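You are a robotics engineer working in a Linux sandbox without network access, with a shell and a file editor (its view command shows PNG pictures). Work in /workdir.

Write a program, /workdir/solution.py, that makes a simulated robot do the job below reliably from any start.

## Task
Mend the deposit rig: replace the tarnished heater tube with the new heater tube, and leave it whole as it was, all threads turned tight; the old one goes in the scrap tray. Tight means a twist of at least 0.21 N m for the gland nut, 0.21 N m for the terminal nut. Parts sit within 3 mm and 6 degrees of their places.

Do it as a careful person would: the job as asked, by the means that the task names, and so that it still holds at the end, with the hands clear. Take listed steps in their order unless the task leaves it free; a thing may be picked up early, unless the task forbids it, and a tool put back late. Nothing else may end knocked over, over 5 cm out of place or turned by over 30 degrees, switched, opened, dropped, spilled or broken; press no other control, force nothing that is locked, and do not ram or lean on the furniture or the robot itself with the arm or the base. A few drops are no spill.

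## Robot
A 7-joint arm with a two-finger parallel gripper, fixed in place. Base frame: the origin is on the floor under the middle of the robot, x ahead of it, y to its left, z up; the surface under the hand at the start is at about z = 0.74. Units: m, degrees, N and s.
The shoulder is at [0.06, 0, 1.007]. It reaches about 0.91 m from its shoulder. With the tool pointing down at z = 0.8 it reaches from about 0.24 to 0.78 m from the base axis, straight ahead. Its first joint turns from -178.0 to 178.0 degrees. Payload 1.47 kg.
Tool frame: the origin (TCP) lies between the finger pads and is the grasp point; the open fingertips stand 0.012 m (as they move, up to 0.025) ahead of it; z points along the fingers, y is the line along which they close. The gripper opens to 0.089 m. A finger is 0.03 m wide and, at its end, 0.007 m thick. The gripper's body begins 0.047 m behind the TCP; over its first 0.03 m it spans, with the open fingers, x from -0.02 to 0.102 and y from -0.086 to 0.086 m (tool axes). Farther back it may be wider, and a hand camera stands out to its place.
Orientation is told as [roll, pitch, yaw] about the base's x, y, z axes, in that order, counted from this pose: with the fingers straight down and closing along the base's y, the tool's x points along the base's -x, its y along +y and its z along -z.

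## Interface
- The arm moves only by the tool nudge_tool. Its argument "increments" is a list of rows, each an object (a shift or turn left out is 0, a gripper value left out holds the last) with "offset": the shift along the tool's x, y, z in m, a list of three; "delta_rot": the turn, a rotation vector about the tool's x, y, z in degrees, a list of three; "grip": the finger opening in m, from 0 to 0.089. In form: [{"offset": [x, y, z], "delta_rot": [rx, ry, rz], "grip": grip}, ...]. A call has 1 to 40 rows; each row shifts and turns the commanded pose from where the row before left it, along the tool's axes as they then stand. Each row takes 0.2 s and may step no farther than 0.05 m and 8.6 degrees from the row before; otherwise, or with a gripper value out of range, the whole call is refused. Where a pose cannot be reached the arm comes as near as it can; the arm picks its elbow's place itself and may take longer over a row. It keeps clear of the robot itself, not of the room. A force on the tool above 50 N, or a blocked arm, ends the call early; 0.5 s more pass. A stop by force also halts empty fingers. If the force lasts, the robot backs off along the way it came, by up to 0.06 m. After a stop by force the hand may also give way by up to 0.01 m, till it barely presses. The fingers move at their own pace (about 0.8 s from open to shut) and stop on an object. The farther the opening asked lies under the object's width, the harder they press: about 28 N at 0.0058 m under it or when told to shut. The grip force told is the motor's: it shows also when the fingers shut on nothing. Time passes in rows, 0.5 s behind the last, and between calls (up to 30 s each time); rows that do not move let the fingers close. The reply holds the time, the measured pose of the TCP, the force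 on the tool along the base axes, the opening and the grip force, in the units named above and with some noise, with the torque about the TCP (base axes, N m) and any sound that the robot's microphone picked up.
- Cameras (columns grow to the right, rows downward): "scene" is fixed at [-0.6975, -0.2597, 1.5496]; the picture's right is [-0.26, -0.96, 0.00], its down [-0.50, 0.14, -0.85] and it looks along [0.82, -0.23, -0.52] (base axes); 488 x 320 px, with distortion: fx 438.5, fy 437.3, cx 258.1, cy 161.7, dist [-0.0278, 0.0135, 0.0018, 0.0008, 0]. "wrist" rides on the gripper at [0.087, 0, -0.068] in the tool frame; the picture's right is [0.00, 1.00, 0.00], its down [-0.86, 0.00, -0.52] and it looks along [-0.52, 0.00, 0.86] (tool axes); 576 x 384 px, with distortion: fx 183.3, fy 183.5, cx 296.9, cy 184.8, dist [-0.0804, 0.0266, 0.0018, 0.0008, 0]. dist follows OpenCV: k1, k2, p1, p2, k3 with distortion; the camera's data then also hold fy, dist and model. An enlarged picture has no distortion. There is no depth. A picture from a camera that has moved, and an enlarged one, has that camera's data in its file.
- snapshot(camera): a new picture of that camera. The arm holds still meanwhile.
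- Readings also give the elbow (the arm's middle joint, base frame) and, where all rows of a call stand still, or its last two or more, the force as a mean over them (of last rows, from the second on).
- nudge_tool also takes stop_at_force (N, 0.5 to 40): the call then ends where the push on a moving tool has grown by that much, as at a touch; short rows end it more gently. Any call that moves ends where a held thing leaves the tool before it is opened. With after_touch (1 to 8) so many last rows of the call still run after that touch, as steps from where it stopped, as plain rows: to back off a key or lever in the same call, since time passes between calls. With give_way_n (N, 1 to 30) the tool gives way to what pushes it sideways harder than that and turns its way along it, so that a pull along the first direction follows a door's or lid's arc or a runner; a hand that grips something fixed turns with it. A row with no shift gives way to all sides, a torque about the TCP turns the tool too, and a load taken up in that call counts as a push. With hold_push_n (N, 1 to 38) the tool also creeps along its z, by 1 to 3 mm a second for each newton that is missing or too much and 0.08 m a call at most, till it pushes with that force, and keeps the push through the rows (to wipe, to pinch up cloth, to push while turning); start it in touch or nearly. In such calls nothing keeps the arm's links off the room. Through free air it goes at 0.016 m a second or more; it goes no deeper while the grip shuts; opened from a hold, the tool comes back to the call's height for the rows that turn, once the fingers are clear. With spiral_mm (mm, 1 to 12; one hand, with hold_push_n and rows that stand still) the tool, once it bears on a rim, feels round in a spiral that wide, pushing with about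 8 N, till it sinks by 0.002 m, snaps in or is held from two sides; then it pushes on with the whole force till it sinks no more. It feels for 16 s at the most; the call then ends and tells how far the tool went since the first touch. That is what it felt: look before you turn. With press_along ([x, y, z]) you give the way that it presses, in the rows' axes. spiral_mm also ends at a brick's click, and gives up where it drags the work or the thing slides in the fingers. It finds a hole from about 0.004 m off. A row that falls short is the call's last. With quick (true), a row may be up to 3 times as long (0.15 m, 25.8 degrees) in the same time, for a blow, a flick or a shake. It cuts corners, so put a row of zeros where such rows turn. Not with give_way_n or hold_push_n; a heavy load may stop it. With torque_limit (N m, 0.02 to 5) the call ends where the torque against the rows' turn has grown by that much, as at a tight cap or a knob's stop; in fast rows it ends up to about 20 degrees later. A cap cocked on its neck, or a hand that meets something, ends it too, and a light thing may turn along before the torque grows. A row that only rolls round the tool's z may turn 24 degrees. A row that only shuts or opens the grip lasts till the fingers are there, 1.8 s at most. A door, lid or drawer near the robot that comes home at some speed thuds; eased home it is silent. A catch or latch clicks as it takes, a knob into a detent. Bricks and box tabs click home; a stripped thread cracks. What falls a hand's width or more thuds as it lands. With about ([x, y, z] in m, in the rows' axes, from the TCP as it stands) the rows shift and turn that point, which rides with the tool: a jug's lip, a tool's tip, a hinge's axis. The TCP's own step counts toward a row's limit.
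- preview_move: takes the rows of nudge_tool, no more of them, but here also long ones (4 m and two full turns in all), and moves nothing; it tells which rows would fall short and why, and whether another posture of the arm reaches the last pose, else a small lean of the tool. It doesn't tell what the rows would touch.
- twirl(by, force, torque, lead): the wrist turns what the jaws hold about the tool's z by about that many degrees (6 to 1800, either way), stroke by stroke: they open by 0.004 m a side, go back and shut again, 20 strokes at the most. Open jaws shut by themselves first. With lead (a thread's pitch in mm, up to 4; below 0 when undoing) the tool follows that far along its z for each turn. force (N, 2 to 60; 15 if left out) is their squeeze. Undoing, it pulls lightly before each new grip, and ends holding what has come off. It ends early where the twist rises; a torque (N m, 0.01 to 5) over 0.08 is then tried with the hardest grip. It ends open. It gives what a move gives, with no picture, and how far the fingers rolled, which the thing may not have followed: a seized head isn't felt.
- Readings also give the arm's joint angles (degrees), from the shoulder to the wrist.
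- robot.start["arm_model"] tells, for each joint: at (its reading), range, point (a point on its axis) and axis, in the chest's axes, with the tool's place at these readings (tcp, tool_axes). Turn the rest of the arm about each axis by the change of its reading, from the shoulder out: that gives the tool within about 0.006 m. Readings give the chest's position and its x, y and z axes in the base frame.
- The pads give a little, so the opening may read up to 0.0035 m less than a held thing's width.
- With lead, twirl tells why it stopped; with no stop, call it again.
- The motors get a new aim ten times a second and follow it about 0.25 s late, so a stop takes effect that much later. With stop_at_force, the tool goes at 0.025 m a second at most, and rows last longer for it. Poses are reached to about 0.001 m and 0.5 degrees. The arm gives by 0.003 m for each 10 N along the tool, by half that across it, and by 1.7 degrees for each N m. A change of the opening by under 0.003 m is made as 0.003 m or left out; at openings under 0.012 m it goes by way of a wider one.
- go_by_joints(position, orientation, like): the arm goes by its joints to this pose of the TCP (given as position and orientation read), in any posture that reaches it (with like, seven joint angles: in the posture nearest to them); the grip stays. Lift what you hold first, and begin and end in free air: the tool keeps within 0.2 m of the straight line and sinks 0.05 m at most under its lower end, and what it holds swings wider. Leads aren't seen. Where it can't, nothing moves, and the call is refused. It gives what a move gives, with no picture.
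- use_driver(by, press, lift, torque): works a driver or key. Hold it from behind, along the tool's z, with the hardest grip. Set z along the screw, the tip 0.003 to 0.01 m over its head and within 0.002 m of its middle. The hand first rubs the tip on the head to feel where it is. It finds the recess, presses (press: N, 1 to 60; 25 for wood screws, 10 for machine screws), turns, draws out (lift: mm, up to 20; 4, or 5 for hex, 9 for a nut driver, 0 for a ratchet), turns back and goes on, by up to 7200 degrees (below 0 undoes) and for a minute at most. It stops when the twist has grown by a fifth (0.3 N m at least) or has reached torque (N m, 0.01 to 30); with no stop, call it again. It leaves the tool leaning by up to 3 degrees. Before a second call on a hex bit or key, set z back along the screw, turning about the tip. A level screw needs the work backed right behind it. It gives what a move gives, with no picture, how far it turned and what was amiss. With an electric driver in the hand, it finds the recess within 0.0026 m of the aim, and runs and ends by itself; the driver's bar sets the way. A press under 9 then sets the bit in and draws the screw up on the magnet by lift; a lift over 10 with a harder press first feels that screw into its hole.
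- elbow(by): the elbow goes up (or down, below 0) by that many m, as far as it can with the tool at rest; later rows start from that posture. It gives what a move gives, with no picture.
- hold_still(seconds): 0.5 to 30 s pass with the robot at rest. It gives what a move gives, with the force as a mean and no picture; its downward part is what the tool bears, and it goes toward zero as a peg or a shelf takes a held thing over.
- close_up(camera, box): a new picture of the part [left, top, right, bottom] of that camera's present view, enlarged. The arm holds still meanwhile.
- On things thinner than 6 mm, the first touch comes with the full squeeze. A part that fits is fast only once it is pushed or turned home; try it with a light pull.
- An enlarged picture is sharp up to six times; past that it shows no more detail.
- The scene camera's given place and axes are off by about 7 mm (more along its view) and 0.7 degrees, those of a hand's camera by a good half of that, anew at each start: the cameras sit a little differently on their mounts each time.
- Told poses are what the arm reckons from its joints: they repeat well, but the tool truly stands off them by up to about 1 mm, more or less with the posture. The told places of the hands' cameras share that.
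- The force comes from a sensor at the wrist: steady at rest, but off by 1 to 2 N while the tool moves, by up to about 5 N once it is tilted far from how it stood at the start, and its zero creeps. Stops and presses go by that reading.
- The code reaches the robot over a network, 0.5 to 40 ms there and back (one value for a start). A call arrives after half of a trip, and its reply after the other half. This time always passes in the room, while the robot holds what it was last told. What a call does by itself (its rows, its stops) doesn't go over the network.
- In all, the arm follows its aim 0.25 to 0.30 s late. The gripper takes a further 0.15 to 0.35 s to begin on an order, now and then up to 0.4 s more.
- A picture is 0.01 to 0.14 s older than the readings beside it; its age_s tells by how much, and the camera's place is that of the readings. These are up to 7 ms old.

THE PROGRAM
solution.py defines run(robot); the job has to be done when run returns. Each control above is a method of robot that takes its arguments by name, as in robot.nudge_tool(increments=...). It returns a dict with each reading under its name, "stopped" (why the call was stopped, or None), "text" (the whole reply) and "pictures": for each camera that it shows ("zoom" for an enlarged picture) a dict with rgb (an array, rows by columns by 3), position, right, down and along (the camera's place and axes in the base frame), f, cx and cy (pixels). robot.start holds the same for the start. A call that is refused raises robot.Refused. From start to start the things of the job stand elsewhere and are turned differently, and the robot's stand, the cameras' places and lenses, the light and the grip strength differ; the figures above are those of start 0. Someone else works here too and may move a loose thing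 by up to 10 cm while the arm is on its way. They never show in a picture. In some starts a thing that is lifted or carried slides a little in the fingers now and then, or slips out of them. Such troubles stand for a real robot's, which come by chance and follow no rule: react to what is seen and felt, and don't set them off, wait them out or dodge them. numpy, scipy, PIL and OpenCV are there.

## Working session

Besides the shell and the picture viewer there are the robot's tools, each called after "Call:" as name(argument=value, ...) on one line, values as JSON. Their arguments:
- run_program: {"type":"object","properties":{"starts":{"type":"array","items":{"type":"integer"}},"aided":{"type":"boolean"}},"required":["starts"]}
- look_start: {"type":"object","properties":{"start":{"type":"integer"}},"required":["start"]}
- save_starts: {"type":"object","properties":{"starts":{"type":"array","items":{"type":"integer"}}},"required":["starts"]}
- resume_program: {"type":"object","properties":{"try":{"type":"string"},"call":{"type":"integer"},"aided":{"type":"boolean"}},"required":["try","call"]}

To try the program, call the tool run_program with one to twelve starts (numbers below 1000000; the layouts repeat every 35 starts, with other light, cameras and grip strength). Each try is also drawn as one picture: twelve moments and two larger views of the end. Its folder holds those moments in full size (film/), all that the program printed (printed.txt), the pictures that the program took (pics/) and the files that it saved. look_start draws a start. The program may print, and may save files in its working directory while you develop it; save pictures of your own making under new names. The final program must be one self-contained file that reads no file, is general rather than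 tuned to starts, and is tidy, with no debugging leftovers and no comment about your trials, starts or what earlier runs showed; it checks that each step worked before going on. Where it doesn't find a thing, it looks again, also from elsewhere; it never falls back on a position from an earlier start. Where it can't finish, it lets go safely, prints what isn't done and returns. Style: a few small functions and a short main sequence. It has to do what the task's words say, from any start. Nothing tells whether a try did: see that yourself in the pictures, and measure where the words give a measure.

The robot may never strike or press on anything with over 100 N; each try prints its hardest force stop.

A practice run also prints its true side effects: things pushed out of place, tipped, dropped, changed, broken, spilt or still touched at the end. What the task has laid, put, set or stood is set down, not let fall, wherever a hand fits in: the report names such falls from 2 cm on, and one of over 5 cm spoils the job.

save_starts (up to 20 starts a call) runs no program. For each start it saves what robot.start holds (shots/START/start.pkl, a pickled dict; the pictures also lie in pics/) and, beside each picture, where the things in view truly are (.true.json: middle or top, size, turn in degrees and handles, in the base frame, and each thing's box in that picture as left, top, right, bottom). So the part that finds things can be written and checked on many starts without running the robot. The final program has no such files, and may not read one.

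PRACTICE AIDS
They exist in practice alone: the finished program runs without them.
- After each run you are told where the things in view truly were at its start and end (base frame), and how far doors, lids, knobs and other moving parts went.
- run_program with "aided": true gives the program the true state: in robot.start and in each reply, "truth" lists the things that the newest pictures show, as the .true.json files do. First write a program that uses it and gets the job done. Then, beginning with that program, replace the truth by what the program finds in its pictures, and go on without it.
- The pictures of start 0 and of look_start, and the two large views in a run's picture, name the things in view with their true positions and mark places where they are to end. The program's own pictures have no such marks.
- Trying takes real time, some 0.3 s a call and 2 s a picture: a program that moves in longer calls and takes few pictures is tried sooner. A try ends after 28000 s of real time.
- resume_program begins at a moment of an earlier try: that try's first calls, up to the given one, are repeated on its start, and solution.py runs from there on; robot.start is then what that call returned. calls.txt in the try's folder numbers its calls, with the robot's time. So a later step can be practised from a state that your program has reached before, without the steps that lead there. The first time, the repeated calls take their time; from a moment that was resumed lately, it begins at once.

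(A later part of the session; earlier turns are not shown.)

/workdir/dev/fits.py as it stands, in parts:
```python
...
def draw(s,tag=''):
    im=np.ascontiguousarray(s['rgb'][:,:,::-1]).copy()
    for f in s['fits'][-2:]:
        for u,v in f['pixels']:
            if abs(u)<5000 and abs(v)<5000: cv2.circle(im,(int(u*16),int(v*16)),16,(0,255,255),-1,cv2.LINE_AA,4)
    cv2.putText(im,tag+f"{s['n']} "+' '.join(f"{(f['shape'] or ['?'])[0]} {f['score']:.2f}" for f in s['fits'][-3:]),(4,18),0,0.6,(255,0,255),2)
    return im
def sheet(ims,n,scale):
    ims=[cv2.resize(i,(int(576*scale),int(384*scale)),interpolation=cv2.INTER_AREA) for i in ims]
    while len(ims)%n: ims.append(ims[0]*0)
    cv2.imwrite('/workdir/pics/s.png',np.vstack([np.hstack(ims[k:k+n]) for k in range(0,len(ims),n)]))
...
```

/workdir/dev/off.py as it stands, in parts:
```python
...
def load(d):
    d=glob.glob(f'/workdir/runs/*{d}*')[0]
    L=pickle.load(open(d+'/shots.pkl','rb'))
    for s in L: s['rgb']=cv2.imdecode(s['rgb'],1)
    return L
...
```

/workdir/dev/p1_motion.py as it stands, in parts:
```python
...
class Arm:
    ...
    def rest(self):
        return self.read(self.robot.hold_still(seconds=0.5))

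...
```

```bash
cd /workdir && for s in 0 2 3 4 5 6; do echo "#### $s"; sed -n '/===== 3/,/===== 4/p' runs/024_start$s/log.txt | grep -B1 -E 'rolled' | cut -c1-330; sed -n '/===== 8/,/===== 9/p' runs/024_start$s/log.txt | grep -E 'rolled' | cut -c1-330; done; echo OLD;  for s in 0 1 2 4; do grep -E 'rolled' runs/023_start$s/log.txt | cut -c1-300; done
```

```text
#### 0
   .  t 304.2 [0.3702, -0.5095, 0.8811] [0.1, 0.1, 90.3] F [0.5, 0.3, 0.5] T [-0.05, 0.09, 0.01] w 0.0456 0.1 q7 26.6  
   .  t 372.3 [0.3701, -0.5097, 0.8852] [0.3, -0.3, -59.5] F [0.2, 0.4, 0.3] T [-0.05, 0.05, 0.01] w 0.0452 0.1 q7 -175.5  fingers rolled: -930.0 | strokes: 6
   .  t 444.1 [0.3701, -0.5098, 0.8885] [-0.6, 0.4, 121.6] F [0.2, 0.0, -0.4] T [0.01, 0.04, -0.01] w 0.046 0.0 q7 -7.9  fingers rolled: -601.0 | strokes: 6
   .  t 493.3 [0.3703, -0.5092, 0.8958] [0.7, -0.2, -78.4] F [0.7, 0.2, -1.5] T [-0.02, 0.11, -0.01] w 0.0296 28.2 q7 -158.9 STOP it has come off its thread and is still held fingers rolled: -580.0 | strokes: 6
   .  t 775.4 [0.37, -0.5096, 0.8831] [0.3, -0.7, -60.1] F [0.8, 0.7, 0.1] T [-0.11, 0.14, 0.0] w 0.0445 0.1 q7 162.9  fingers rolled: 1050.0 | strokes: 7
   .  t 820.9 [0.3702, -0.5097, 0.8812] [-0.1, 0.6, 145.5] F [1.0, 0.5, 0.2] T [-0.07, 0.16, -0.01] w 0.0445 0.0 q7 -29.3 STOP the twist at the wrist rose to the torque asked for fingers rolled: 386.0 | strokes: 5
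#### 2
   .  t 313.8 [0.5107, -0.3295, 0.8815] [0.3, -0.1, -179.9] F [0.2, -0.3, 0.0] T [0.07, 0.02, -0.02] w 0.0456 0.2 q7 -39.5  
   .  t 381.6 [0.5101, -0.33, 0.8754] [-0.2, 0.5, -45.2] F [0.2, -0.3, -0.3] T [0.05, 0.02, -0.03] w 0.0887 0.0 q7 -168.5  fingers rolled: -122.0 | strokes: 4
   .  t 410.5 [0.504, -0.3209, 0.8745] [-0.4, 1.0, -55.8] F [-2.5, -1.5, -0.3] T [0.08, 0.16, -0.1] w 0.0296 28.6 q7 -158.1 STOP the arm has no room for the strokes fingers rolled: -27.0 | strokes: 3
--
   .  t 423.9 [0.5093, -0.33, 0.8815] [-0.1, 0.2, -179.6] F [0.3, -0.2, -0.4] T [0.04, 0.04, -0.02] w 0.0452 0.0 q7 -39.1  
   .  t 495.1 [0.5111, -0.3309, 0.8748] [0.0, 1.5, -31.5] F [-0.1, -0.1, -0.4] T [0.03, -0.01, -0.03] w 0.0887 0.0 q7 -174.1  fingers rolled: -194.0 | strokes: 4
   .  t 569.2 [0.5114, -0.3307, 0.8684] [-0.1, 2.4, -31.6] F [-0.1, -0.1, 0.0] T [0.02, -0.02, -0.04] w 0.0887 0.2 q7 -175.5  fingers rolled: -59.0 | strokes: 3
   .  t 642.0 [0.5107, -0.3312, 0.8684] [-0.1, 2.8, -47.5] F [0.3, -0.2, -0.3] T [0.03, 0.04, -0.03] w 0.0887 0.1 q7 -163.2  fingers rolled: -6.0 | strokes: 3
   .  t 715.7 [0.5119, -0.3316, 0.8685] [0.3, 3.7, -30.6] F [0.2, 0.0, -0.4] T [0.01, 0.04, -0.03] w 0.0887 0.0 q7 -174.8  fingers rolled: -39.0 | strokes: 3
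   .  t 787.9 [0.5133, -0.3322, 0.8684] [0.4, 4.9, -32.0] F [0.1, -0.2, -0.3] T [0.05, 0.0, -0.03] w 0.0887 0.1 q7 -175.8  fingers rolled: -40.0 | strokes: 3
   .  t 849.8 [0.5135, -0.3319, 0.8684] [0.3, 5.0, -30.6] F [0.2, -0.5, -0.4] T [0.08, 0.03, -0.04] w 0.0887 0.0 q7 -175.4  fingers rolled: -3.0 | strokes: 3
   .  t 896.8 [0.531, -0.2804, 0.8663] [-4.3, 1.6, -109.2] F [0.2, -0.6, -0.3] T [0.1, 0.02, -0.03] w 0.0 21.7 q7 -97.9 STOP the grip shut on nothing fingers rolled: 0.0 | strokes: 0
--
   .  t 910.5 [0.5105, -0.3305, 0.8834] [0.0, -0.2, -179.8] F [0.6, -0.2, -0.3] T [0.05, 0.08, -0.04] w 0.046 0.1 q7 -35.6  
   .  t 976.8 [0.5102, -0.33, 0.8864] [-0.3, 0.0, -49.6] F [0.2, -0.4, -0.7] T [0.08, 0.05, -0.04] w 0.0445 0.1 q7 -162.6  fingers rolled: -850.0 | strokes: 6
   .  t 1020.3 [0.5102, -0.3297, 0.8914] [-0.4, 0.1, -49.6] F [0.3, -0.4, -2.0] T [0.07, 0.05, -0.04] w 0.03 27.9 q7 -163.3 STOP it has come off its thread and is still held fingers rolled: -420.0 | strokes: 5
#### 3
   .  t 312.0 [0.6096, 0.071, 0.88] [0.4, 0.0, -179.9] F [0.0, -0.2, 0.1] T [0.03, 0.02, 0.01] w 0.0455 0.1 q7 12.1  
   .  t 416.4 [0.622, 0.0677, 0.925] [1.2, -1.0, -75.1] F [0.7, 0.4, 1.2] T [0.0, -0.08, 0.02] w 0.0888 0.2 q7 -90.1 STOP the force on the tool changed by as much as was asked fingers rolled: -613.0 | strokes: 6
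--
   .  t 433.8 [0.609, 0.0707, 0.8848] [0.2, 0.1, -179.7] F [-0.1, -0.2, 0.3] T [0.02, -0.02, 0.01] w 0.0459 0.0 q7 10.9  
   .  t 498.3 [0.6088, 0.0703, 0.8943] [0.4, 0.3, 20.7] F [-0.2, -0.3, -0.9] T [0.03, -0.03, 0.0] w 0.0297 28.4 q7 -175.3 STOP it has come off its thread and is still held fingers rolled: -920.0 | strokes: 6
   .  t 790.4 [0.6093, 0.0702, 0.8834] [0.4, 0.5, 39.8] F [-0.1, -0.2, 0.4] T [-0.01, -0.03, 0.0] w 0.0449 0.1 q7 145.6  fingers rolled: 1040.0 | strokes: 7
   .  t 835.2 [0.6095, 0.0703, 0.8842] [-0.1, -0.5, -176.6] F [0.2, 0.0, 0.5] T [-0.02, 0.02, 0.01] w 0.0446 0.0 q7 6.1 STOP the twist at the wrist rose to the torque asked for fingers rolled: 373.0 | strokes: 5
#### 4
   .  t 313.7 [0.6099, 0.0702, 0.8797] [0.3, -0.1, 180.0] F [0.0, -0.2, 0.1] T [0.03, -0.01, 0.0] w 0.0456 0.1 q7 11.6  
   .  t 376.7 [0.6103, 0.0698, 0.886] [0.3, -0.3, 20.5] F [-0.4, -0.3, 0.2] T [0.05, -0.07, -0.01] w 0.0451 0.1 q7 -175.3  fingers rolled: -741.0 | strokes: 6
   .  t 450.3 [0.6091, 0.0691, 0.8952] [0.1, 0.3, 20.6] F [-0.1, -0.3, -0.9] T [0.06, -0.03, 0.0] w 0.03 28.2 q7 -175.1 STOP it has come off its thread and is still held fingers rolled: -900.0 | strokes: 6
   .  t 742.1 [0.6103, 0.0699, 0.8842] [-0.2, 0.2, 39.3] F [-0.1, -0.1, 0.4] T [0.0, -0.02, -0.01] w 0.0451 0.1 q7 146.3  fingers rolled: 1040.0 | strokes: 7
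   .  t 789.7 [0.6102, 0.07, 0.8824] [0.2, -0.2, -143.6] F [-0.5, 0.0, -0.1] T [-0.01, -0.07, -0.02] w 0.0459 0.1 q7 -25.3 STOP the twist at the wrist rose to the torque asked for fingers rolled: 422.0 | strokes: 5
#### 5
   .  t 316.8 [0.3817, 0.4815, 0.8804] [0.4, -0.1, -135.1] F [0.5, -0.2, 0.4] T [0.04, 0.07, -0.01] w 0.0454 0.1 q7 20.9  
   .  t 383.9 [0.3817, 0.4806, 0.8862] [0.3, -0.5, 65.1] F [-0.1, -0.1, 0.5] T [0.01, -0.01, -0.01] w 0.0451 0.1 q7 -168.0  fingers rolled: -920.0 | strokes: 6
   .  t 446.7 [0.3815, 0.4809, 0.8886] [-0.1, -0.1, 65.1] F [0.1, 0.1, 0.6] T [-0.01, 0.02, -0.01] w 0.0451 0.1 q7 -168.7  fingers rolled: -720.0 | strokes: 5
   .  t 464.2 [0.3825, 0.4814, 0.8942] [0.0, -0.2, 64.9] F [0.4, -0.2, -0.6] T [0.04, 0.07, 0.0] w 0.0301 28.4 q7 -168.9 STOP it has come off its thread and is still held fingers rolled: -180.0 | strokes: 2
#### 6
   .  t 316.3 [0.4813, -0.3808, 0.8799] [0.5, 0.1, 135.1] F [0.1, -0.6, 0.3] T [0.09, 0.01, -0.01] w 0.0456 0.1 q7 2.2  
   .  t 383.8 [0.4807, -0.3822, 0.8843] [0.2, -0.3, -55.0] F [0.7, -0.3, -0.2] T [0.04, 0.1, -0.01] w 0.0452 0.0 q7 -163.6  fingers rolled: -890.0 | strokes: 6
   .  t 444.3 [0.4798, -0.3814, 0.8917] [-0.1, 0.4, -64.6] F [0.6, -0.3, -1.0] T [0.02, 0.1, -0.01] w 0.03 27.8 q7 -155.4 STOP it has come off its thread and is still held fingers rolled: -710.0 | strokes: 5
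OLD
   .  t 114.2 [0.37, -0.5649, 0.9311] [0.7, -0.5, -69.4] F [-0.4, 0.2, 0.0] T [-0.03, -0.05, 0.0] w 0.0421 0.1 q7 -167.4  fingers rolled: -921.0 | strokes: 7
   .  t 191.7 [0.3703, -0.5641, 0.935] [0.6, -0.3, -78.3] F [0.5, 0.1, 0.2] T [0.0, 0.08, 0.0] w 0.0421 0.0 q7 -160.2  fingers rolled: -890.0 | strokes: 6
   .  t 223.2 [0.3699, -0.5655, 0.9414] [0.1, -0.3, -77.8] F [0.1, 0.1, -0.2] T [0.02, 0.03, 0.0] w 0.0281 28.1 q7 -160.7 STOP it has come off its thread and is still held fingers rolled: -360.0 | strokes: 3
   .  t 346.2 [0.3704, -0.5098, 0.8921] [-0.3, -0.1, -60.0] F [0.0, 0.3, 0.1] T [-0.04, 0.01, 0.0] w 0.0456 0.1 q7 -174.6  fingers rolled: -930.0 | strokes: 6
   .  t 410.1 [0.3705, -0.5095, 0.8956] [0.5, -0.5, -80.0] F [0.5, 0.3, 0.2] T [-0.03, 0.08, 0.0] w 0.0456 0.1 q7 -157.3  fingers rolled: -700.0 | strokes: 5
   .  t 474.8 [0.37, -0.5094, 0.8976] [-0.9, 0.6, 95.1] F [0.6, 0.3, -0.2] T [-0.04, 0.11, 0.0] w 0.0456 0.1 q7 17.0  fingers rolled: -357.0 | strokes: 6
   .  t 544.7 [0.37, -0.5095, 0.8996] [0.3, 1.1, 161.3] F [1.1, 0.3, 0.1] T [-0.03, 0.19, -0.01] w 0.0445 0.2 q7 -45.6  fingers rolled: -609.0 | strokes: 7
   .  t 616.0 [0.3705, -0.5093, 0.9012] [-0.6, -0.9, 6.8] F [0.7, 0.1, 0.5] T [0.0, 0.13, -0.01] w 0.0452 0.0 q7 99.6  fingers rolled: -442.0 | strokes: 8
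   .  t 672.5 [0.3699, -0.5089, 0.9082] [0.6, -0.5, -84.0] F [1.0, 0.1, -0.9] T [-0.02, 0.17, -0.01] w 0.03 28.1 q7 -154.0 STOP it has come off its thread and is still held fingers rolled: -630.0 | strokes: 7
   .  t 106.0 [0.3855, 0.5551, 0.9306] [0.6, -0.3, 54.9] F [-0.1, 0.3, -0.1] T [-0.03, -0.01, 0.0] w 0.0419 0.1 q7 -161.1  fingers rolled: -910.0 | strokes: 6
   .  t 180.8 [0.3849, 0.5551, 0.9344] [-0.4, 0.1, 54.9] F [0.0, 0.0, -0.1] T [0.0, 0.0, -0.01] w 0.0419 0.1 q7 -160.3  fingers rolled: -900.0 | strokes: 6
   .  t 212.2 [0.386, 0.5556, 0.9409] [-0.2, 0.0, 54.8] F [-0.1, 0.2, -0.3] T [-0.01, -0.01, 0.0] w 0.0281 27.4 q7 -160.5 STOP it has come off its thread and is still held fingers rolled: -360.0 | strokes: 3
   .  t 333.1 [0.3463, 0.5164, 0.8917] [-0.3, 0.1, 65.0] F [-0.1, 0.0, -0.2] T [0.0, -0.01, -0.01] w 0.0455 0.1 q7 -162.8  fingers rolled: -920.0 | strokes: 6
   .  t 396.6 [0.3461, 0.5152, 0.8948] [0.0, -0.4, 64.8] F [0.1, 0.0, -0.1] T [0.01, 0.01, 0.0] w 0.0455 0.0 q7 -163.9  fingers rolled: -720.0 | strokes: 5
   .  t 462.1 [0.3461, 0.5162, 0.8967] [0.1, 0.6, -95.0] F [0.1, -0.2, 0.0] T [0.03, 0.02, -0.01] w 0.0461 0.1 q7 -15.5  fingers rolled: -381.0 | strokes: 6
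   .  t 470.8 [0.3466, 0.5157, 0.9018] [0.2, -0.7, 65.1] F [0.1, 0.2, -1.0] T [-0.01, 0.01, -0.03] w 0.0295 27.8 q7 -164.5 STOP it has come off its thread and is still held fingers rolled: -160.0 | strokes: 2
   .  t 740.4 [0.3464, 0.5166, 0.8926] [-0.2, -0.7, 84.6] F [0.3, -0.3, 0.2] T [0.08, 0.05, -0.02] w 0.0445 0.0 q7 156.9  fingers rolled: 1040.0 | strokes: 7
   .  t 786.6 [0.3464, 0.5168, 0.8901] [-0.2, 0.9, -95.6] F [0.3, -0.3, 0.0] T [0.07, 0.05, -0.03] w 0.0448 0.1 q7 -13.8 STOP the twist at the wrist rose to the torque asked for fingers rolled: 413.0 | strokes: 5
   .  t 926.6 [0.3856, 0.5553, 0.9338] [0.6, -0.5, 84.0] F [0.3, -0.4, 0.0] T [0.07, 0.06, -0.02] w 0.0419 0.0 q7 153.1  fingers rolled: 1040.0 | strokes: 7
   .  t 988.8 [0.3855, 0.555, 0.9308] [0.5, -0.3, 73.8] F [0.1, -0.3, 0.1] T [0.07, 0.03, -0.03] w 0.0419 0.0 q7 162.6  fingers rolled: 910.0 | strokes: 6
   .  t 1024.2 [0.3857, 0.5557, 0.9299] [-0.5, 0.3, -123.5] F [0.4, -0.4, 0.3] T [0.07, 0.06, -0.03] w 0.0419 0.0 q7 9.1 STOP the twist at the wrist rose to the torque asked for fingers rolled: 247.0 | strokes: 4
   .  t 106.9 [0.5654, -0.33, 0.9308] [-0.6, -0.5, -40.7] F [0.0, -0.1, -0.3] T [0.02, 0.0, -0.01] w 0.042 0.1 q7 -166.3  fingers rolled: -860.0 | strokes: 6
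   .  t 169.1 [0.5652, -0.3302, 0.9331] [0.6, -0.6, -50.7] F [0.0, 0.0, -0.1] T [0.01, 0.01, -0.02] w 0.042 0.0 q7 -158.6  fingers rolled: -710.0 | strokes: 5
   .  t 229.5 [0.5654, -0.3302, 0.9414] [0.2, -0.1, -50.6] F [0.2, 0.2, -0.6] T [-0.01, 0.02, -0.02] w 0.0279 28.3 q7 -158.9 STOP it has come off its thread and is still held fingers rolled: -720.0 | strokes: 5
   .  t 358.9 [0.5113, -0.3309, 0.8919] [-0.4, 0.1, -50.4] F [0.2, -0.2, 0.0] T [0.04, 0.03, -0.02] w 0.0452 0.0 q7 -162.8  fingers rolled: -851.0 | strokes: 7
   .  t 422.3 [0.51, -0.3296, 0.8945] [0.2, 0.2, -60.3] F [0.1, 0.1, -0.3] T [-0.01, 0.0, -0.03] w 0.0456 0.1 q7 -154.3  fingers rolled: -710.0 | strokes: 5
   .  t 488.3 [0.5098, -0.3295, 0.8963] [-0.4, 0.0, 138.2] F [0.2, -0.2, -0.5] T [0.04, 0.01, -0.04] w 0.046 0.0 q7 0.7  fingers rolled: -380.0 | strokes: 6
   .  t 497.1 [0.5105, -0.3303, 0.9014] [0.2, 0.2, -61.5] F [0.0, -0.2, -1.6] T [0.04, 0.0, -0.03] w 0.0296 28.2 q7 -153.3 STOP it has come off its thread and is still held fingers rolled: -160.0 | strokes: 2
   .  t 104.5 [0.6647, 0.0701, 0.9312] [-1.1, 0.0, -0.3] F [-0.2, 0.0, -0.7] T [0.01, -0.03, -0.01] w 0.042 0.1 q7 -162.5  fingers rolled: -900.0 | strokes: 6
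   .  t 166.6 [0.6647, 0.0699, 0.9337] [-0.7, -0.1, -0.2] F [0.3, 0.1, 0.1] T [-0.02, 0.03, 0.0] w 0.042 0.1 q7 -163.2  fingers rolled: -720.0 | strokes: 5
   .  t 226.1 [0.6643, 0.0698, 0.9418] [-0.6, -0.1, 0.4] F [-0.5, -0.2, 0.1] T [0.03, -0.09, 0.0] w 0.028 27.9 q7 -164.0 STOP it has come off its thread and is still held fingers rolled: -720.0 | strokes: 5
   .  t 347.9 [0.61, 0.0695, 0.8911] [0.2, 0.2, 19.5] F [-0.2, -0.1, 0.1] T [0.02, -0.05, -0.01] w 0.0451 0.1 q7 -175.2  fingers rolled: -920.0 | strokes: 6
   .  t 419.5 [0.6098, 0.0701, 0.8949] [-0.3, -0.7, -138.4] F [-0.6, -0.5, 0.2] T [0.07, -0.09, 0.0] w 0.0459 0.1 q7 -28.5  fingers rolled: -622.0 | strokes: 6
   .  t 454.1 [0.6104, 0.0697, 0.9005] [-0.3, 0.6, 11.9] F [-0.2, 0.3, -1.2] T [-0.04, -0.04, -0.01] w 0.0291 28.0 q7 -172.6 STOP it has come off its thread and is still held fingers rolled: -390.0 | strokes: 5
   .  t 752.5 [0.6098, 0.0697, 0.8917] [0.1, 0.8, 29.3] F [-0.4, -0.5, 0.9] T [0.07, -0.08, -0.01] w 0.0445 0.1 q7 154.3  fingers rolled: 1050.0 | strokes: 7
   .  t 798.0 [0.6105, 0.0706, 0.89] [-0.3, -0.5, -122.1] F [-0.4, -0.2, 0.1] T [0.03, -0.07, -0.01] w 0.0448 0.0 q7 -46.8 STOP the twist at the wrist rose to the torque asked for fingers rolled: 387.0 | strokes: 5
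```

```bash
cd /workdir && ls runs/024_start2 runs/024_start2/film; sed -n '82,102p' runs/024_start2/calls.txt | cut -c1-250; sed -n '/===== 3/,/===== 4/p' runs/024_start2/log.txt | cut -c1-250 | head -24
```

```text
runs/024_start2:
calls.txt
film
film.png
log.txt
pics
printed.txt
shots.pkl
solution.py
state0.pkl
state1.pkl
state2.pkl
state3.pkl
state4.pkl
state5.pkl

runs/024_start2/film:
00_0s.png
01_14s.png
02_35s.png
03_48s.png
04_196s.png
05_272s.png
06_382s.png
07_495s.png
08_716s.png
09_850s.png
10_1030s.png
11_1109s.png
82 304.5 s nudge_tool
83 307.5 s nudge_tool
84 308.4 s nudge_tool
85 309.4 s hold_still
86 309.4 s close_up
87 310.8 s nudge_tool
88 311.7 s nudge_tool
89 313.8 s nudge_tool
90 381.6 s twirl
91 410.5 s twirl
92 411.5 s hold_still
93 412.5 s hold_still
94 412.5 s snapshot
95 413.9 s nudge_tool
96 415.3 s nudge_tool
97 419.0 s nudge_tool
98 420.1 s hold_still
99 420.1 s close_up
100 421.0 s nudge_tool
101 421.7 s nudge_tool
102 423.9 s nudge_tool
===== 3 take off the gland nut call 81 t 302.9
   .  t 304.5 [0.3703, -0.3353, 0.9846] [-0.1, 0.5, 89.4] F [0.4, -0.2, -0.3] T [0.05, 0.05, -0.01] w 0.0336 0.0 q7 44.7  
   .  t 307.5 [0.511, -0.3286, 0.9859] [0.5, 0.1, 179.5] F [0.3, -0.4, -0.1] T [0.06, 0.04, -0.02] w 0.0336 0.0 q7 -37.8  
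   .  t 308.4 [0.5108, -0.3282, 0.9504] [0.5, 0.1, 179.4] F [0.4, -0.2, -0.1] T [0.04, 0.06, -0.02] w 0.0336 0.0 q7 -37.9  
   .  t 309.4 [0.5107, -0.3282, 0.9499] [0.5, 0.1, 179.3] F [0.4, -0.2, 0.1] T [0.03, 0.05, -0.02] w 0.0336 0.1 q7 -37.9  
      sight 17 0.6781 0.9021 [0.5099, -0.3302, 0.8545] z [0.0, 0.0, 1.0] yaw -0.5834
   seen gland nut [0.5099, -0.3302, 0.8545] [[0.51, -0.33, 0.867], [0.855, 0.88], 0.0, 0]
   .  t 310.8 [0.5107, -0.3282, 0.9499] [0.5, 0.1, 179.3] F [0.3, -0.2, 0.0] T [0.04, 0.04, -0.02] w 0.0456 0.0 q7 -37.9  
   .  t 311.7 [0.5106, -0.3293, 0.9204] [0.2, -0.2, -179.9] F [0.4, -0.3, -0.2] T [0.04, 0.06, -0.02] w 0.0456 0.1 q7 -39.0  
   .  t 313.8 [0.5107, -0.3295, 0.8815] [0.3, -0.1, -179.9] F [0.2, -0.3, 0.0] T [0.07, 0.02, -0.02] w 0.0456 0.2 q7 -39.5  
   .  t 381.6 [0.5101, -0.33, 0.8754] [-0.2, 0.5, -45.2] F [0.2, -0.3, -0.3] T [0.05, 0.02, -0.03] w 0.0887 0.0 q7 -168.5  fingers rolled: -122.0 | strokes: 4
   .  t 410.5 [0.504, -0.3209, 0.8745] [-0.4, 1.0, -55.8] F [-2.5, -1.5, -0.3] T [0.08, 0.16, -0.1] w 0.0296 28.6 q7 -158.1 STOP the arm has no room for the strokes fingers rolled: -27.0 | strokes: 3
TROUBLE the gland nut has not come off its thread
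   .  t 411.5 [0.504, -0.3209, 0.8745] [-0.4, 1.1, -55.8] F [-0.7, -2.6, -0.3] T [-0.02, 0.01, -0.08] w 0.0296 27.7 q7 -158.2  
   .  t 412.5 [0.504, -0.3209, 0.8745] [-0.3, 1.1, -55.8] F [-2.4, -1.7, -0.4] T [0.15, 0.19, -0.05] w 0.0296 27.9 q7 -158.3  
   .  t 413.9 [0.5048, -0.3206, 0.8754] [-0.3, 1.1, -55.8] F [0.2, -0.1, -0.5] T [0.02, 0.02, -0.03] w 0.0452 0.1 q7 -158.2  
   .  t 415.3 [0.5037, -0.3202, 0.9866] [-0.3, 1.0, -55.8] F [0.3, 0.1, -0.4] T [-0.02, 0.04, -0.03] w 0.0452 0.1 q7 -158.9  
   .  t 419.0 [0.5106, -0.3308, 0.9489] [-0.1, 0.2, -179.8] F [0.2, -0.1, -0.3] T [0.01, 0.03, -0.04] w 0.0452 0.0 q7 -38.4  
   .  t 420.1 [0.5105, -0.3307, 0.9491] [-0.1, 0.2, -179.6] F [0.3, -0.1, -0.2] T [0.01, 0.04, -0.04] w 0.0452 0.0 q7 -38.6  
      sight 19 0.6713 0.9043 [0.5098, -0.3301, 0.8552] z [0.0, 0.0, 1.0] yaw 0.3561
   seen gland nut [0.5098, -0.3301, 0.8552] [[0.51, -0.33, 0.868], [0.856, 0.881], 153.0, 0]
   .  t 421.0 [0.5105, -0.3307, 0.9491] [-0.1, 0.2, -179.6] F [0.3, 0.0, -0.3] T [0.0, 0.03, -0.03] w 0.0452 0.0 q7 -38.6  
   .  t 421.7 [0.5099, -0.3302, 0.9227] [-0.1, 0.2, -179.6] F [0.3, -0.1, -0.4] T [0.01, 0.03, -0.02] w 0.0452 0.1 q7 -38.7  
   .  t 423.9 [0.5093, -0.33, 0.8815] [-0.1, 0.2, -179.6] F [0.3, -0.2, -0.4] T [0.04, 0.04, -0.02] w 0.0452 0.0 q7 -39.1  
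```

View /workdir/runs/024_start2/film.png

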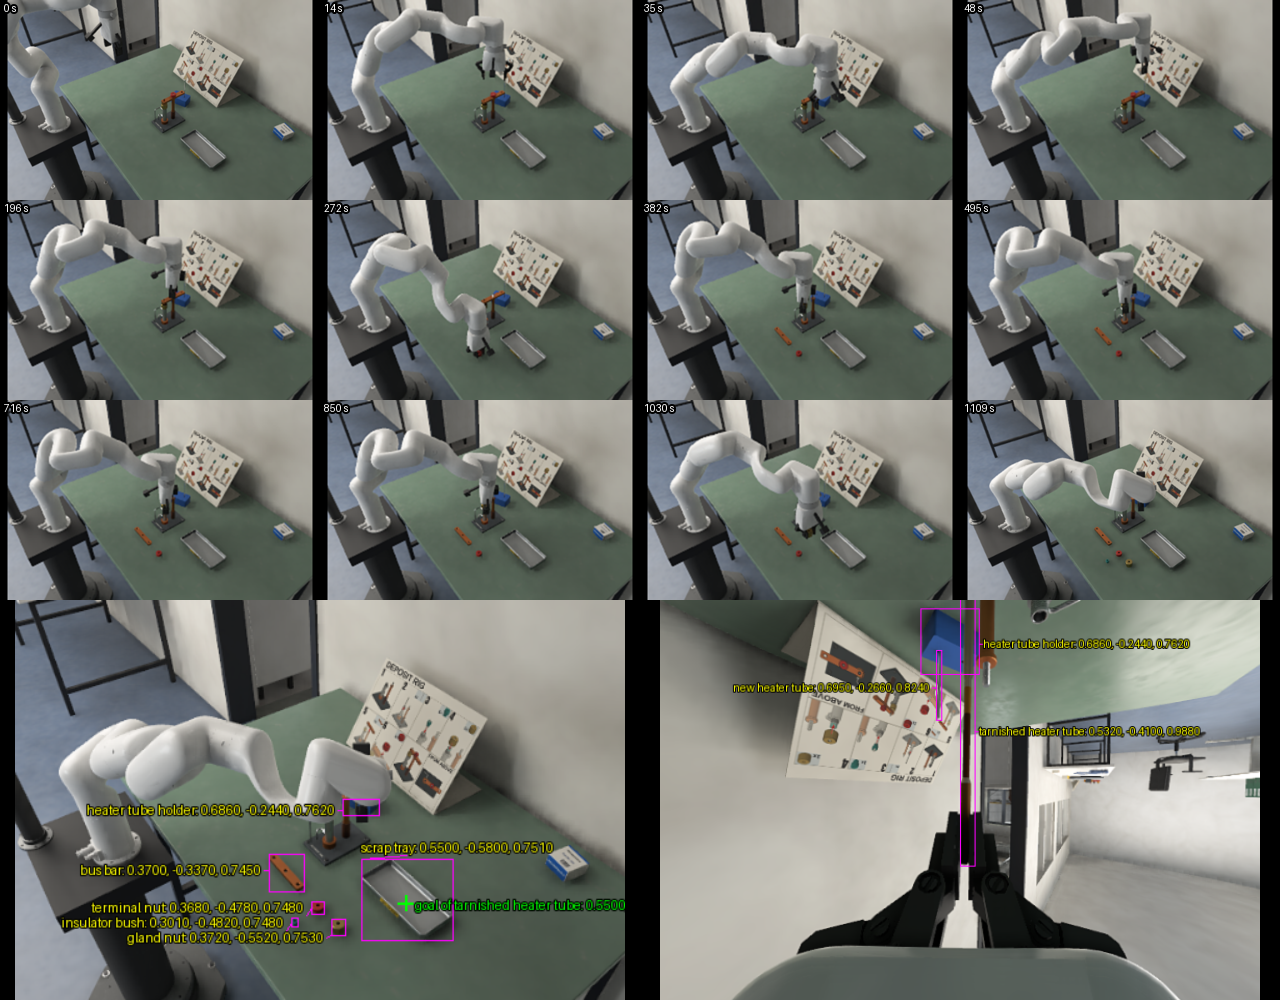

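```bash
cd /workdir && grep -h 'hold .* tube' runs/024_start*/log.txt | cut -c1-260; cat > dev/pick.py <<'E'
"""pick.py run:shot ... [cols scale] -> pics/s.png"""
import sys
from off import *
from fits import draw,sheet
items=[a for a in sys.argv[1:] if ':' in a]; rest=[a for a in sys.argv[1:] if ':' not in a]
C={}
ims=[]
for it in items:
    r,n=it.split(':')
    if r not in C: C[r]=load(r)
    s=C[r][int(n.rstrip('r'))]
    if n.endswith('r'): s=dict(s,fits=[])
    ims.append(draw(s,r+' '))
sheet(ims,int(rest[0]) if rest else 3,float(rest[1]) if len(rest)>1 else 1)
E
cd dev && python pick.py 024_start5:28 024_start3:30 024_start5:23 024_start5:28r 024_start3:30r 024_start5:23r 3 1
```

```text
      hold 23 tarnished tube 0.7961 was [123.373, -0.0, 89.3551] is [124.6857, -0.0374, 84.6807] z [-0.8993, 0.0012, -0.4373] [0.0398, -0.5509, 0.8124] [[0.117, -0.551, 0.807], [0.804, 0.81], -90.0, 90]
      hold 28 new tube 0.7075 was [-15.5619, -0.0, 144.4642] is [-20.1603, -0.1081, 143.8127] z [0.1313, 0.0029, -0.9913] [0.3704, -0.5043, 0.8821] [[0.37, -0.509, 0.962], [0.882, 1.043], 136.0, 0]
      hold 25 tarnished tube 0.7792 was [123.6047, 0.0, 88.6984] is [123.7171, 0.5565, 80.9573] z [-0.9164, -0.006, -0.4003] [0.6508, -0.2572, 0.815] [[0.652, -0.182, 0.808], [0.804, 0.812], 0.0, 90]
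      hold 30 new tube 0.7069 was [-0.9163, -0.0, 145.2018] is [5.6887, 0.4472, 154.1528] z [-0.1739, -0.007, -0.9847] [0.6161, 0.0702, 0.8733] [[0.61, 0.07, 0.963], [0.882, 1.043], -95.0, 0]
      hold 23 tarnished tube 0.7462 was [123.2691, -0.0, 88.706] is [104.4975, 0.3692, 95.2351] z [-0.8402, -0.0085, -0.5421] [0.6504, -0.249, 0.794] [[0.651, -0.182, 0.808], [0.803, 0.813], -1.0, 91]
      hold 28 new tube 0.666 was [0.6239, -0.0, 144.5988] is [-2.8192, 0.0079, 142.748] z [0.0289, -0.0015, -0.9996] [0.6062, 0.0702, 0.884] [[0.609, 0.071, 0.962], [0.882, 1.043], -91.0, 0]
      hold 23 tarnished tube 0.7729 was [123.6, -0.0, 88.8245] is [123.1713, -0.0227, 78.9077] z [-0.8886, 0.0003, -0.4586] [0.6417, 0.2812, 0.817] [[0.589, 0.333, 0.809], [0.805, 0.813], 45.0, 90]
      hold 28 new tube 0.6975 was [-0.7734, -0.0, 144.8959] is [9.2959, -0.4678, 143.788] z [-0.0534, 0.0036, -0.9986] [0.3891, 0.4879, 0.8833] [[0.382, 0.481, 0.962], [0.882, 1.043], -67.0, 0]
```

View /workdir/pics/s.png

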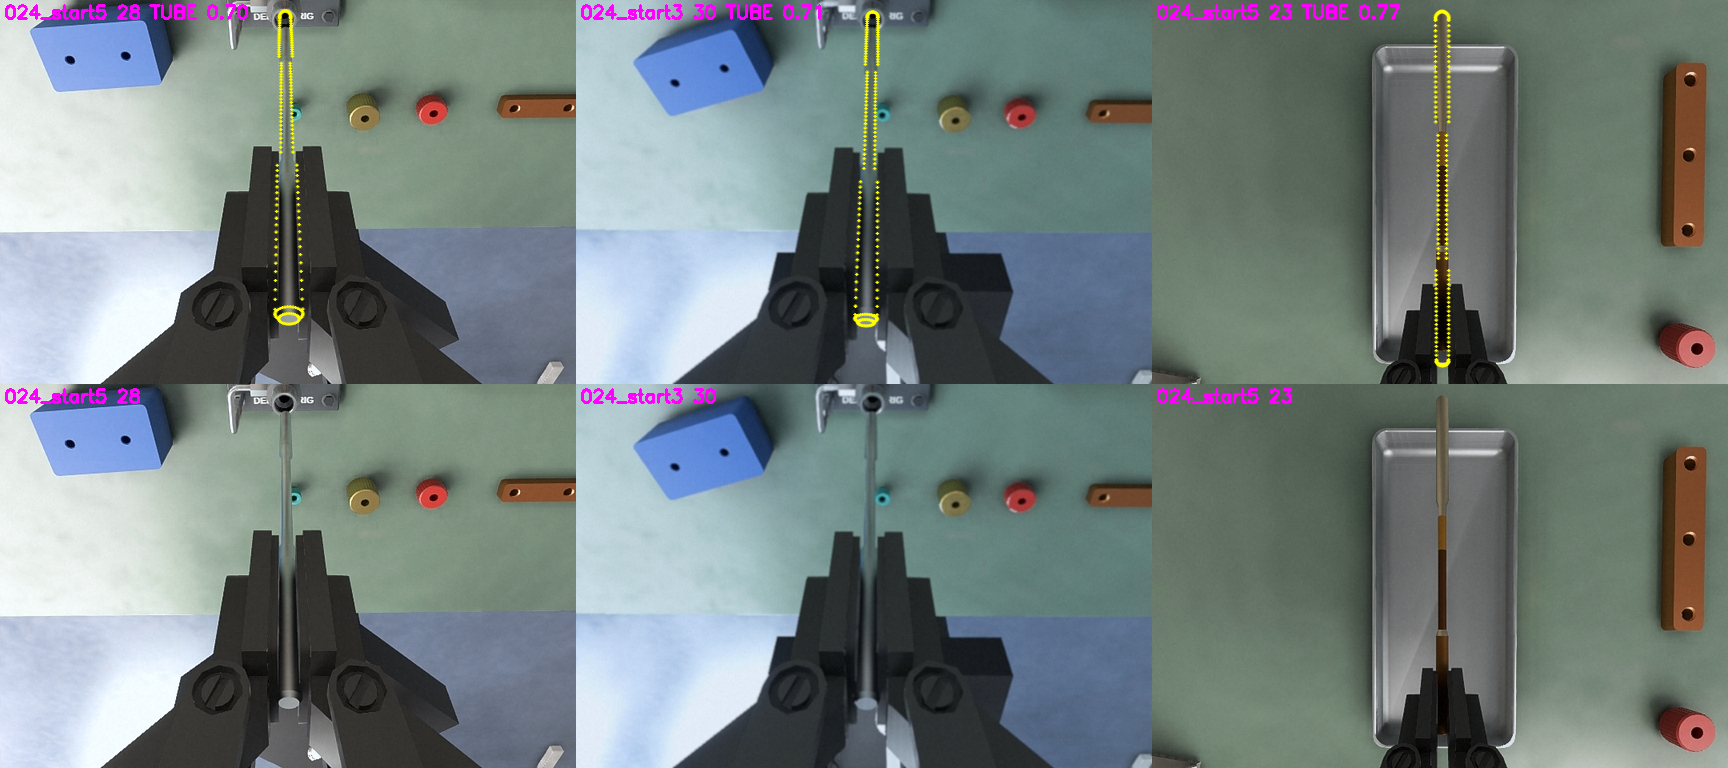

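```bash
cd /workdir && for s in 0 2 3 4 5 6; do echo "## $s"; grep -h 'hold ' runs/024_start$s/log.txt | grep -v tube | sed -E 's/ +hold //; s/\] \[[^]]*\] \[\[/] TRUE [[/' | cut -c1-200; done; for s in 0 2; do echo "## old $s";  grep -v '^   \.' runs/023_start$s/log.txt | grep -iE 'hold|held|left' | cut -c1-240; done; cat runs/023_start2/printed.txt
```

```text
## 0
14 terminal nut 0.7932 was [0.0121, -0.0, 28.0005] is [-0.2341, 0.2622, 29.6719] z [0.0036, 0.0015, -1.0] TRUE [[0.22, -0.37, 0.782], [0.774, 0.791], 1.0, 0]
16 bus bar 0.8413 was [-0.2509, -0.0, 26.0817] is [-0.2923, 0.1698, 26.2816] z [-0.0001, 0.0007, -1.0] TRUE [[0.08, -0.37, 0.779], [0.774, 0.784], -180.0, 0]
18 gland nut 0.8242 was [-0.1342, -0.0, 26.9942] is [-0.9147, 0.3568, 28.9249] z [-0.0013, -0.007, -1.0] TRUE [[0.29, -0.371, 0.786], [0.773, 0.799], -140.0, 0]
20 insulator bush 0.8019 was [0.1235, -0.0, 34.6097] is [-0.8748, 0.2546, 34.8792] z [0.0005, 0.0017, -1.0] TRUE [[0.359, -0.37, 0.784], [0.775, 0.792], 180.0, 0]
31 insulator bush 0.7319 was [-0.0704, 0.0, 29.4769] is [-1.7328, 0.3146, 28.8283] z [0.0015, 0.0018, -1.0] TRUE [[0.37, -0.51, 0.942], [0.933, 0.951], -109.0, 0]
34 gland nut 0.841 was [0.1943, -0.0, 26.4203] is [-1.2333, 0.2379, 26.0707] z [0.0031, 0.0017, -1.0] TRUE [[0.37, -0.508, 0.945], [0.933, 0.958], -50.0, 0]
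37 bus bar 0.8351 was [-0.4332, 0.0, 27.9378] is [-1.5084, 0.1975, 26.791] z [0.0095, 0.0007, -1.0] TRUE [[0.369, -0.564, 0.94], [0.934, 0.946], -90.0, 1]
40 terminal nut 0.796 was [1.2657, -0.0, 27.2216] is [-0.0274, 0.3052, 26.7208] z [-0.001, 0.0005, -1.0] TRUE [[0.37, -0.564, 0.942], [0.933, 0.95], 90.0, 0]
## 2
14 terminal nut 0.8042 was [-0.2233, 0.0, 28.0003] is [-0.9796, -0.0445, 28.5963] z [0.0169, 0.0013, -0.9999] TRUE [[0.368, -0.477, 0.783], [0.775, 0.792], -88.0, 0]
16 bus bar 0.7938 was [-0.0955, 0.0, 25.6434] is [-0.7204, -0.1321, 27.2919] z [0.0097, -0.0002, -1.0] TRUE [[0.37, -0.337, 0.778], [0.772, 0.783], -90.0, 1]
22 gland nut 0.837 was [-0.379, -0.0, 27.0021] is [-1.0649, -0.0804, 25.8026] z [0.0079, 0.0025, -1.0] TRUE [[0.371, -0.551, 0.789], [0.776, 0.802], 64.0, 0]
24 insulator bush 0.7926 was [0.0425, 0.0, 34.5763] is [-0.6143, 0.0091, 34.4952] z [0.0072, 0.0007, -1.0] TRUE [[0.301, -0.482, 0.784], [0.775, 0.793], -84.0, 0]
## 3
14 terminal nut 0.8122 was [0.5688, 0.0, 27.9998] is [0.4321, -0.0145, 29.2839] z [-0.0059, 0.0, -1.0] TRUE [[0.469, -0.079, 0.783], [0.774, 0.792], -89.0, 1]
16 bus bar 0.8164 was [-0.1905, -0.0, 26.6253] is [-0.4185, -0.1799, 27.4892] z [0.0092, -0.0006, -1.0] TRUE [[0.469, -0.218, 0.778], [0.773, 0.783], -90.0, 0]
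20 gland nut 0.8368 was [-0.6681, -0.0, 26.9963] is [-0.7183, -0.0485, 27.5158] z [0.0149, 0.0033, -0.9999] TRUE [[0.47, -0.011, 0.786], [0.774, 0.799], 172.0, 0]
22 insulator bush 0.7844 was [0.2722, 0.0, 34.456] is [-0.7854, -0.0393, 35.2859] z [0.0093, -0.0046, -0.9999] TRUE [[0.47, 0.06, 0.783], [0.775, 0.792], -91.0, 0]
33 insulator bush 0.7523 was [-0.0084, -0.0, 28.8308] is [-0.8141, -0.0367, 29.3688] z [0.0067, -0.0012, -1.0] TRUE [[0.611, 0.07, 0.941], [0.933, 0.95], -1.0, 0]
36 gland nut 0.8241 was [0.2921, -0.0, 26.9054] is [0.4048, -0.0748, 26.7076] z [0.0046, -0.0017, -1.0] TRUE [[0.61, 0.07, 0.946], [0.934, 0.959], -99.0, 1]
39 bus bar 0.8143 was [-0.415, -0.0, 27.7323] is [0.2281, -0.1687, 26.5997] z [0.0135, 0.0, -0.9999] TRUE [[0.665, 0.069, 0.939], [0.932, 0.945], 0.0, 1]
42 terminal nut 0.8066 was [-0.4306, 0.0, 26.927] is [-0.432, -0.0235, 26.4502] z [0.0074, -0.0033, -1.0] TRUE [[0.665, 0.07, 0.942], [0.933, 0.95], 1.0, 0]
## 4
14 terminal nut 0.8106 was [-0.0411, 0.0, 28.0057] is [-0.292, -0.2273, 29.5374] z [0.0204, 0.0124, -0.9997] TRUE [[0.469, -0.079, 0.782], [0.773, 0.791], -89.0, 1]
16 bus bar 0.8199 was [-0.1183, -0.0, 26.2037] is [-0.6824, -0.2483, 27.0148] z [0.0145, 0.0001, -0.9999] TRUE [[0.469, -0.217, 0.778], [0.773, 0.783], -90.0, 0]
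18 gland nut 0.8235 was [-0.9208, 0.0, 26.9962] is [-1.1182, -0.111, 29.0276] z [0.0217, -0.0066, -0.9997] TRUE [[0.469, -0.011, 0.786], [0.773, 0.799], -90.0, 1]
20 insulator bush 0.8107 was [0.2052, 0.0, 33.3415] is [-0.5879, -0.2469, 33.3092] z [0.0072, 0.0071, -0.9999] TRUE [[0.47, 0.06, 0.783], [0.775, 0.792], -90.0, 1]
31 insulator bush 0.7466 was [-0.3621, -0.0, 29.05] is [-1.3107, -0.102, 29.4597] z [0.0061, 0.0021, -1.0] TRUE [[0.61, 0.071, 0.941], [0.933, 0.95], 0.0, 1]
34 gland nut 0.831 was [0.5651, 0.0, 26.7712] is [0.2924, -0.1437, 26.0784] z [0.0059, -0.0002, -1.0] TRUE [[0.61, 0.071, 0.946], [0.934, 0.959], 1.0, 0]
37 bus bar 0.8086 was [-0.3652, 0.0, 26.0996] is [-0.9286, -0.199, 26.0781] z [0.0106, -0.0, -0.9999] TRUE [[0.664, 0.07, 0.937], [0.931, 0.944], 0.0, 1]
40 terminal nut 0.8159 was [-0.5833, -0.0, 27.3205] is [-1.4489, -0.0971, 26.8298] z [0.0056, -0.0, -1.0] TRUE [[0.664, 0.071, 0.943], [0.934, 0.951], 1.0, 0]
## 5
14 terminal nut 0.822 was [-0.2059, 0.0, 28.0119] is [-0.8373, 0.0576, 28.7196] z [0.0213, 0.0042, -0.9998] TRUE [[0.388, 0.276, 0.783], [0.774, 0.792], -42.0, 2]
16 bus bar 0.8266 was [-0.0961, -0.0, 26.2339] is [-0.5103, -0.0089, 26.665] z [0.0053, 0.0001, -1.0] TRUE [[0.487, 0.177, 0.779], [0.774, 0.784], -45.0, 0]
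18 gland nut 0.8371 was [0.9697, 0.0, 26.9968] is [0.4994, 0.0508, 27.7066] z [0.0036, 0.0013, -1.0] TRUE [[0.339, 0.325, 0.787], [0.774, 0.799], 135.0, 0]
20 insulator bush 0.8036 was [-0.0149, 0.0, 34.2984] is [-0.6896, 0.054, 34.4407] z [0.0047, 0.0035, -1.0] TRUE [[0.29, 0.375, 0.784], [0.775, 0.792], -45.0, 0]
## 6
14 terminal nut 0.8062 was [-0.1615, 0.0, 28.0026] is [-0.2739, 0.0875, 27.5589] z [0.006, 0.0087, -0.9999] TRUE [[0.276, -0.39, 0.784], [0.775, 0.793], -133.0, 1]
16 bus bar 0.8284 was [0.1752, 0.0, 25.8339] is [-0.3681, 0.02, 26.4639] z [0.0072, 0.001, -1.0] TRUE [[0.177, -0.489, 0.78], [0.775, 0.785], -135.0, 0]
18 gland nut 0.853 was [-0.7054, 0.0, 26.9949] is [-1.3419, 0.1219, 25.9865] z [0.0209, 0.0002, -0.9998] TRUE [[0.325, -0.339, 0.789], [0.776, 0.802], -140.0, 1]
20 insulator bush 0.8179 was [0.4336, -0.0, 33.519] is [-0.6046, 0.1291, 34.2129] z [0.0052, 0.0018, -1.0] TRUE [[0.375, -0.29, 0.783], [0.774, 0.791], -134.0, 0]
## old 0
hold terminal nut 0.7971 was [0.8326, 0.5245, 27.997] is [-0.8499, 0.1458, 29.7286] z [0.0002, 0.003, -1.0] [0.2917, -0.3706, 0.7684] [[0.29, -0.371, 0.778], [0.769, 0.787], 1.0, 0]
hold bus bar 0.8132 was [-0.4329, -0.2524, 27.2013] is [-0.3639, 0.0299, 27.5777] z [-0.0042, -0.0026, -1.0] [0.22, -0.2995, 0.7698] [[0.22, -0.3, 0.775], [0.77, 0.78], 180.0, 0]
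hold gland nut 0.2164 was [-0.5079, -0.0492, 33.007] is [-1.3821, 0.0774, 33.3209] z [0.0205, 0.01, -0.9997] [0.2199, -0.3709, 0.7697] [[0.218, -0.371, 0.774], [0.76, 0.787], -100.0, 2]
truth [('new heater tube', [[0.509, -0.551, 0.824], [0.744, 0.905], 176.0, 0]), ('bus bar', [[0.22, -0.3, 0.745], [0.74, 0.75], 180.0, 0]), ('gland nut', [[0.218, -0.371, 0.774], [0.76, 0.787], -100.0, 2]), ('terminal nut', [[0.289, -0.37, 
truth [('new heater tube', [[0.509, -0.551, 0.824], [0.744, 0.905], 176.0, 0]), ('bus bar', [[0.22, -0.3, 0.745], [0.74, 0.75], 180.0, 0]), ('gland nut', [[0.37, -0.511, 0.929], [0.916, 0.942], -11.0, 2]), ('terminal nut', [[0.289, -0.37, 0
truth [('new heater tube', [[0.509, -0.551, 0.824], [0.744, 0.905], 176.0, 0]), ('bus bar', [[0.22, -0.3, 0.745], [0.74, 0.75], 180.0, 0]), ('gland nut', [[0.37, -0.511, 0.929], [0.916, 0.942], -11.0, 2]), ('terminal nut', [[0.289, -0.37, 0
## old 2
hold terminal nut 0.802 was [0.1632, -0.1628, 27.9994] is [-0.2045, 0.0307, 28.4296] z [0.028, -0.0096, -0.9996] [0.3687, -0.4075, 0.7696] [[0.369, -0.408, 0.778], [0.769, 0.787], -89.0, 1]
hold bus bar 0.754 was [0.4683, 0.1896, 28.2996] is [0.7814, -0.0166, 27.8086] z [0.0054, 0.0006, -1.0] [0.299, -0.4753, 0.7711] [[0.299, -0.475, 0.775], [0.77, 0.781], -90.0, 0]
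hold gland nut 0.4001 was [0.1273, -0.0219, 33.0008] is [-0.2086, -0.177, 33.7079] z [0.0106, 0.0064, -0.9999] [0.3678, -0.4775, 0.7695] [[0.368, -0.478, 0.781], [0.768, 0.793], -131.0, 1]
TROUBLE a move was stopped: stopped in row 11: the held thing left the tool
truth [('new heater tube', [[0.695, -0.266, 0.824], [0.744, 0.905], -68.0, 0]), ('bus bar', [[0.299, -0.475, 0.745], [0.74, 0.75], -91.0, 0]), ('gland nut', [[0.368, -0.479, 0.753], [0.74, 0.765], -132.0, 0]), ('terminal nut', [[0.369, -0.4
truth [('new heater tube', [[0.695, -0.266, 0.824], [0.744, 0.905], -68.0, 0]), ('bus bar', [[0.299, -0.475, 0.745], [0.74, 0.75], -91.0, 0]), ('gland nut', [[0.368, -0.479, 0.753], [0.74, 0.765], -132.0, 0]), ('terminal nut', [[0.369, -0.4
truth [('new heater tube', [[0.695, -0.266, 0.824], [0.744, 0.905], -68.0, 0]), ('bus bar', [[0.299, -0.475, 0.745], [0.74, 0.75], -91.0, 0]), ('gland nut', [[0.368, -0.479, 0.753], [0.74, 0.765], -132.0, 0]), ('terminal nut', [[0.369, -0.4
Not done: take off the insulator bush.
```

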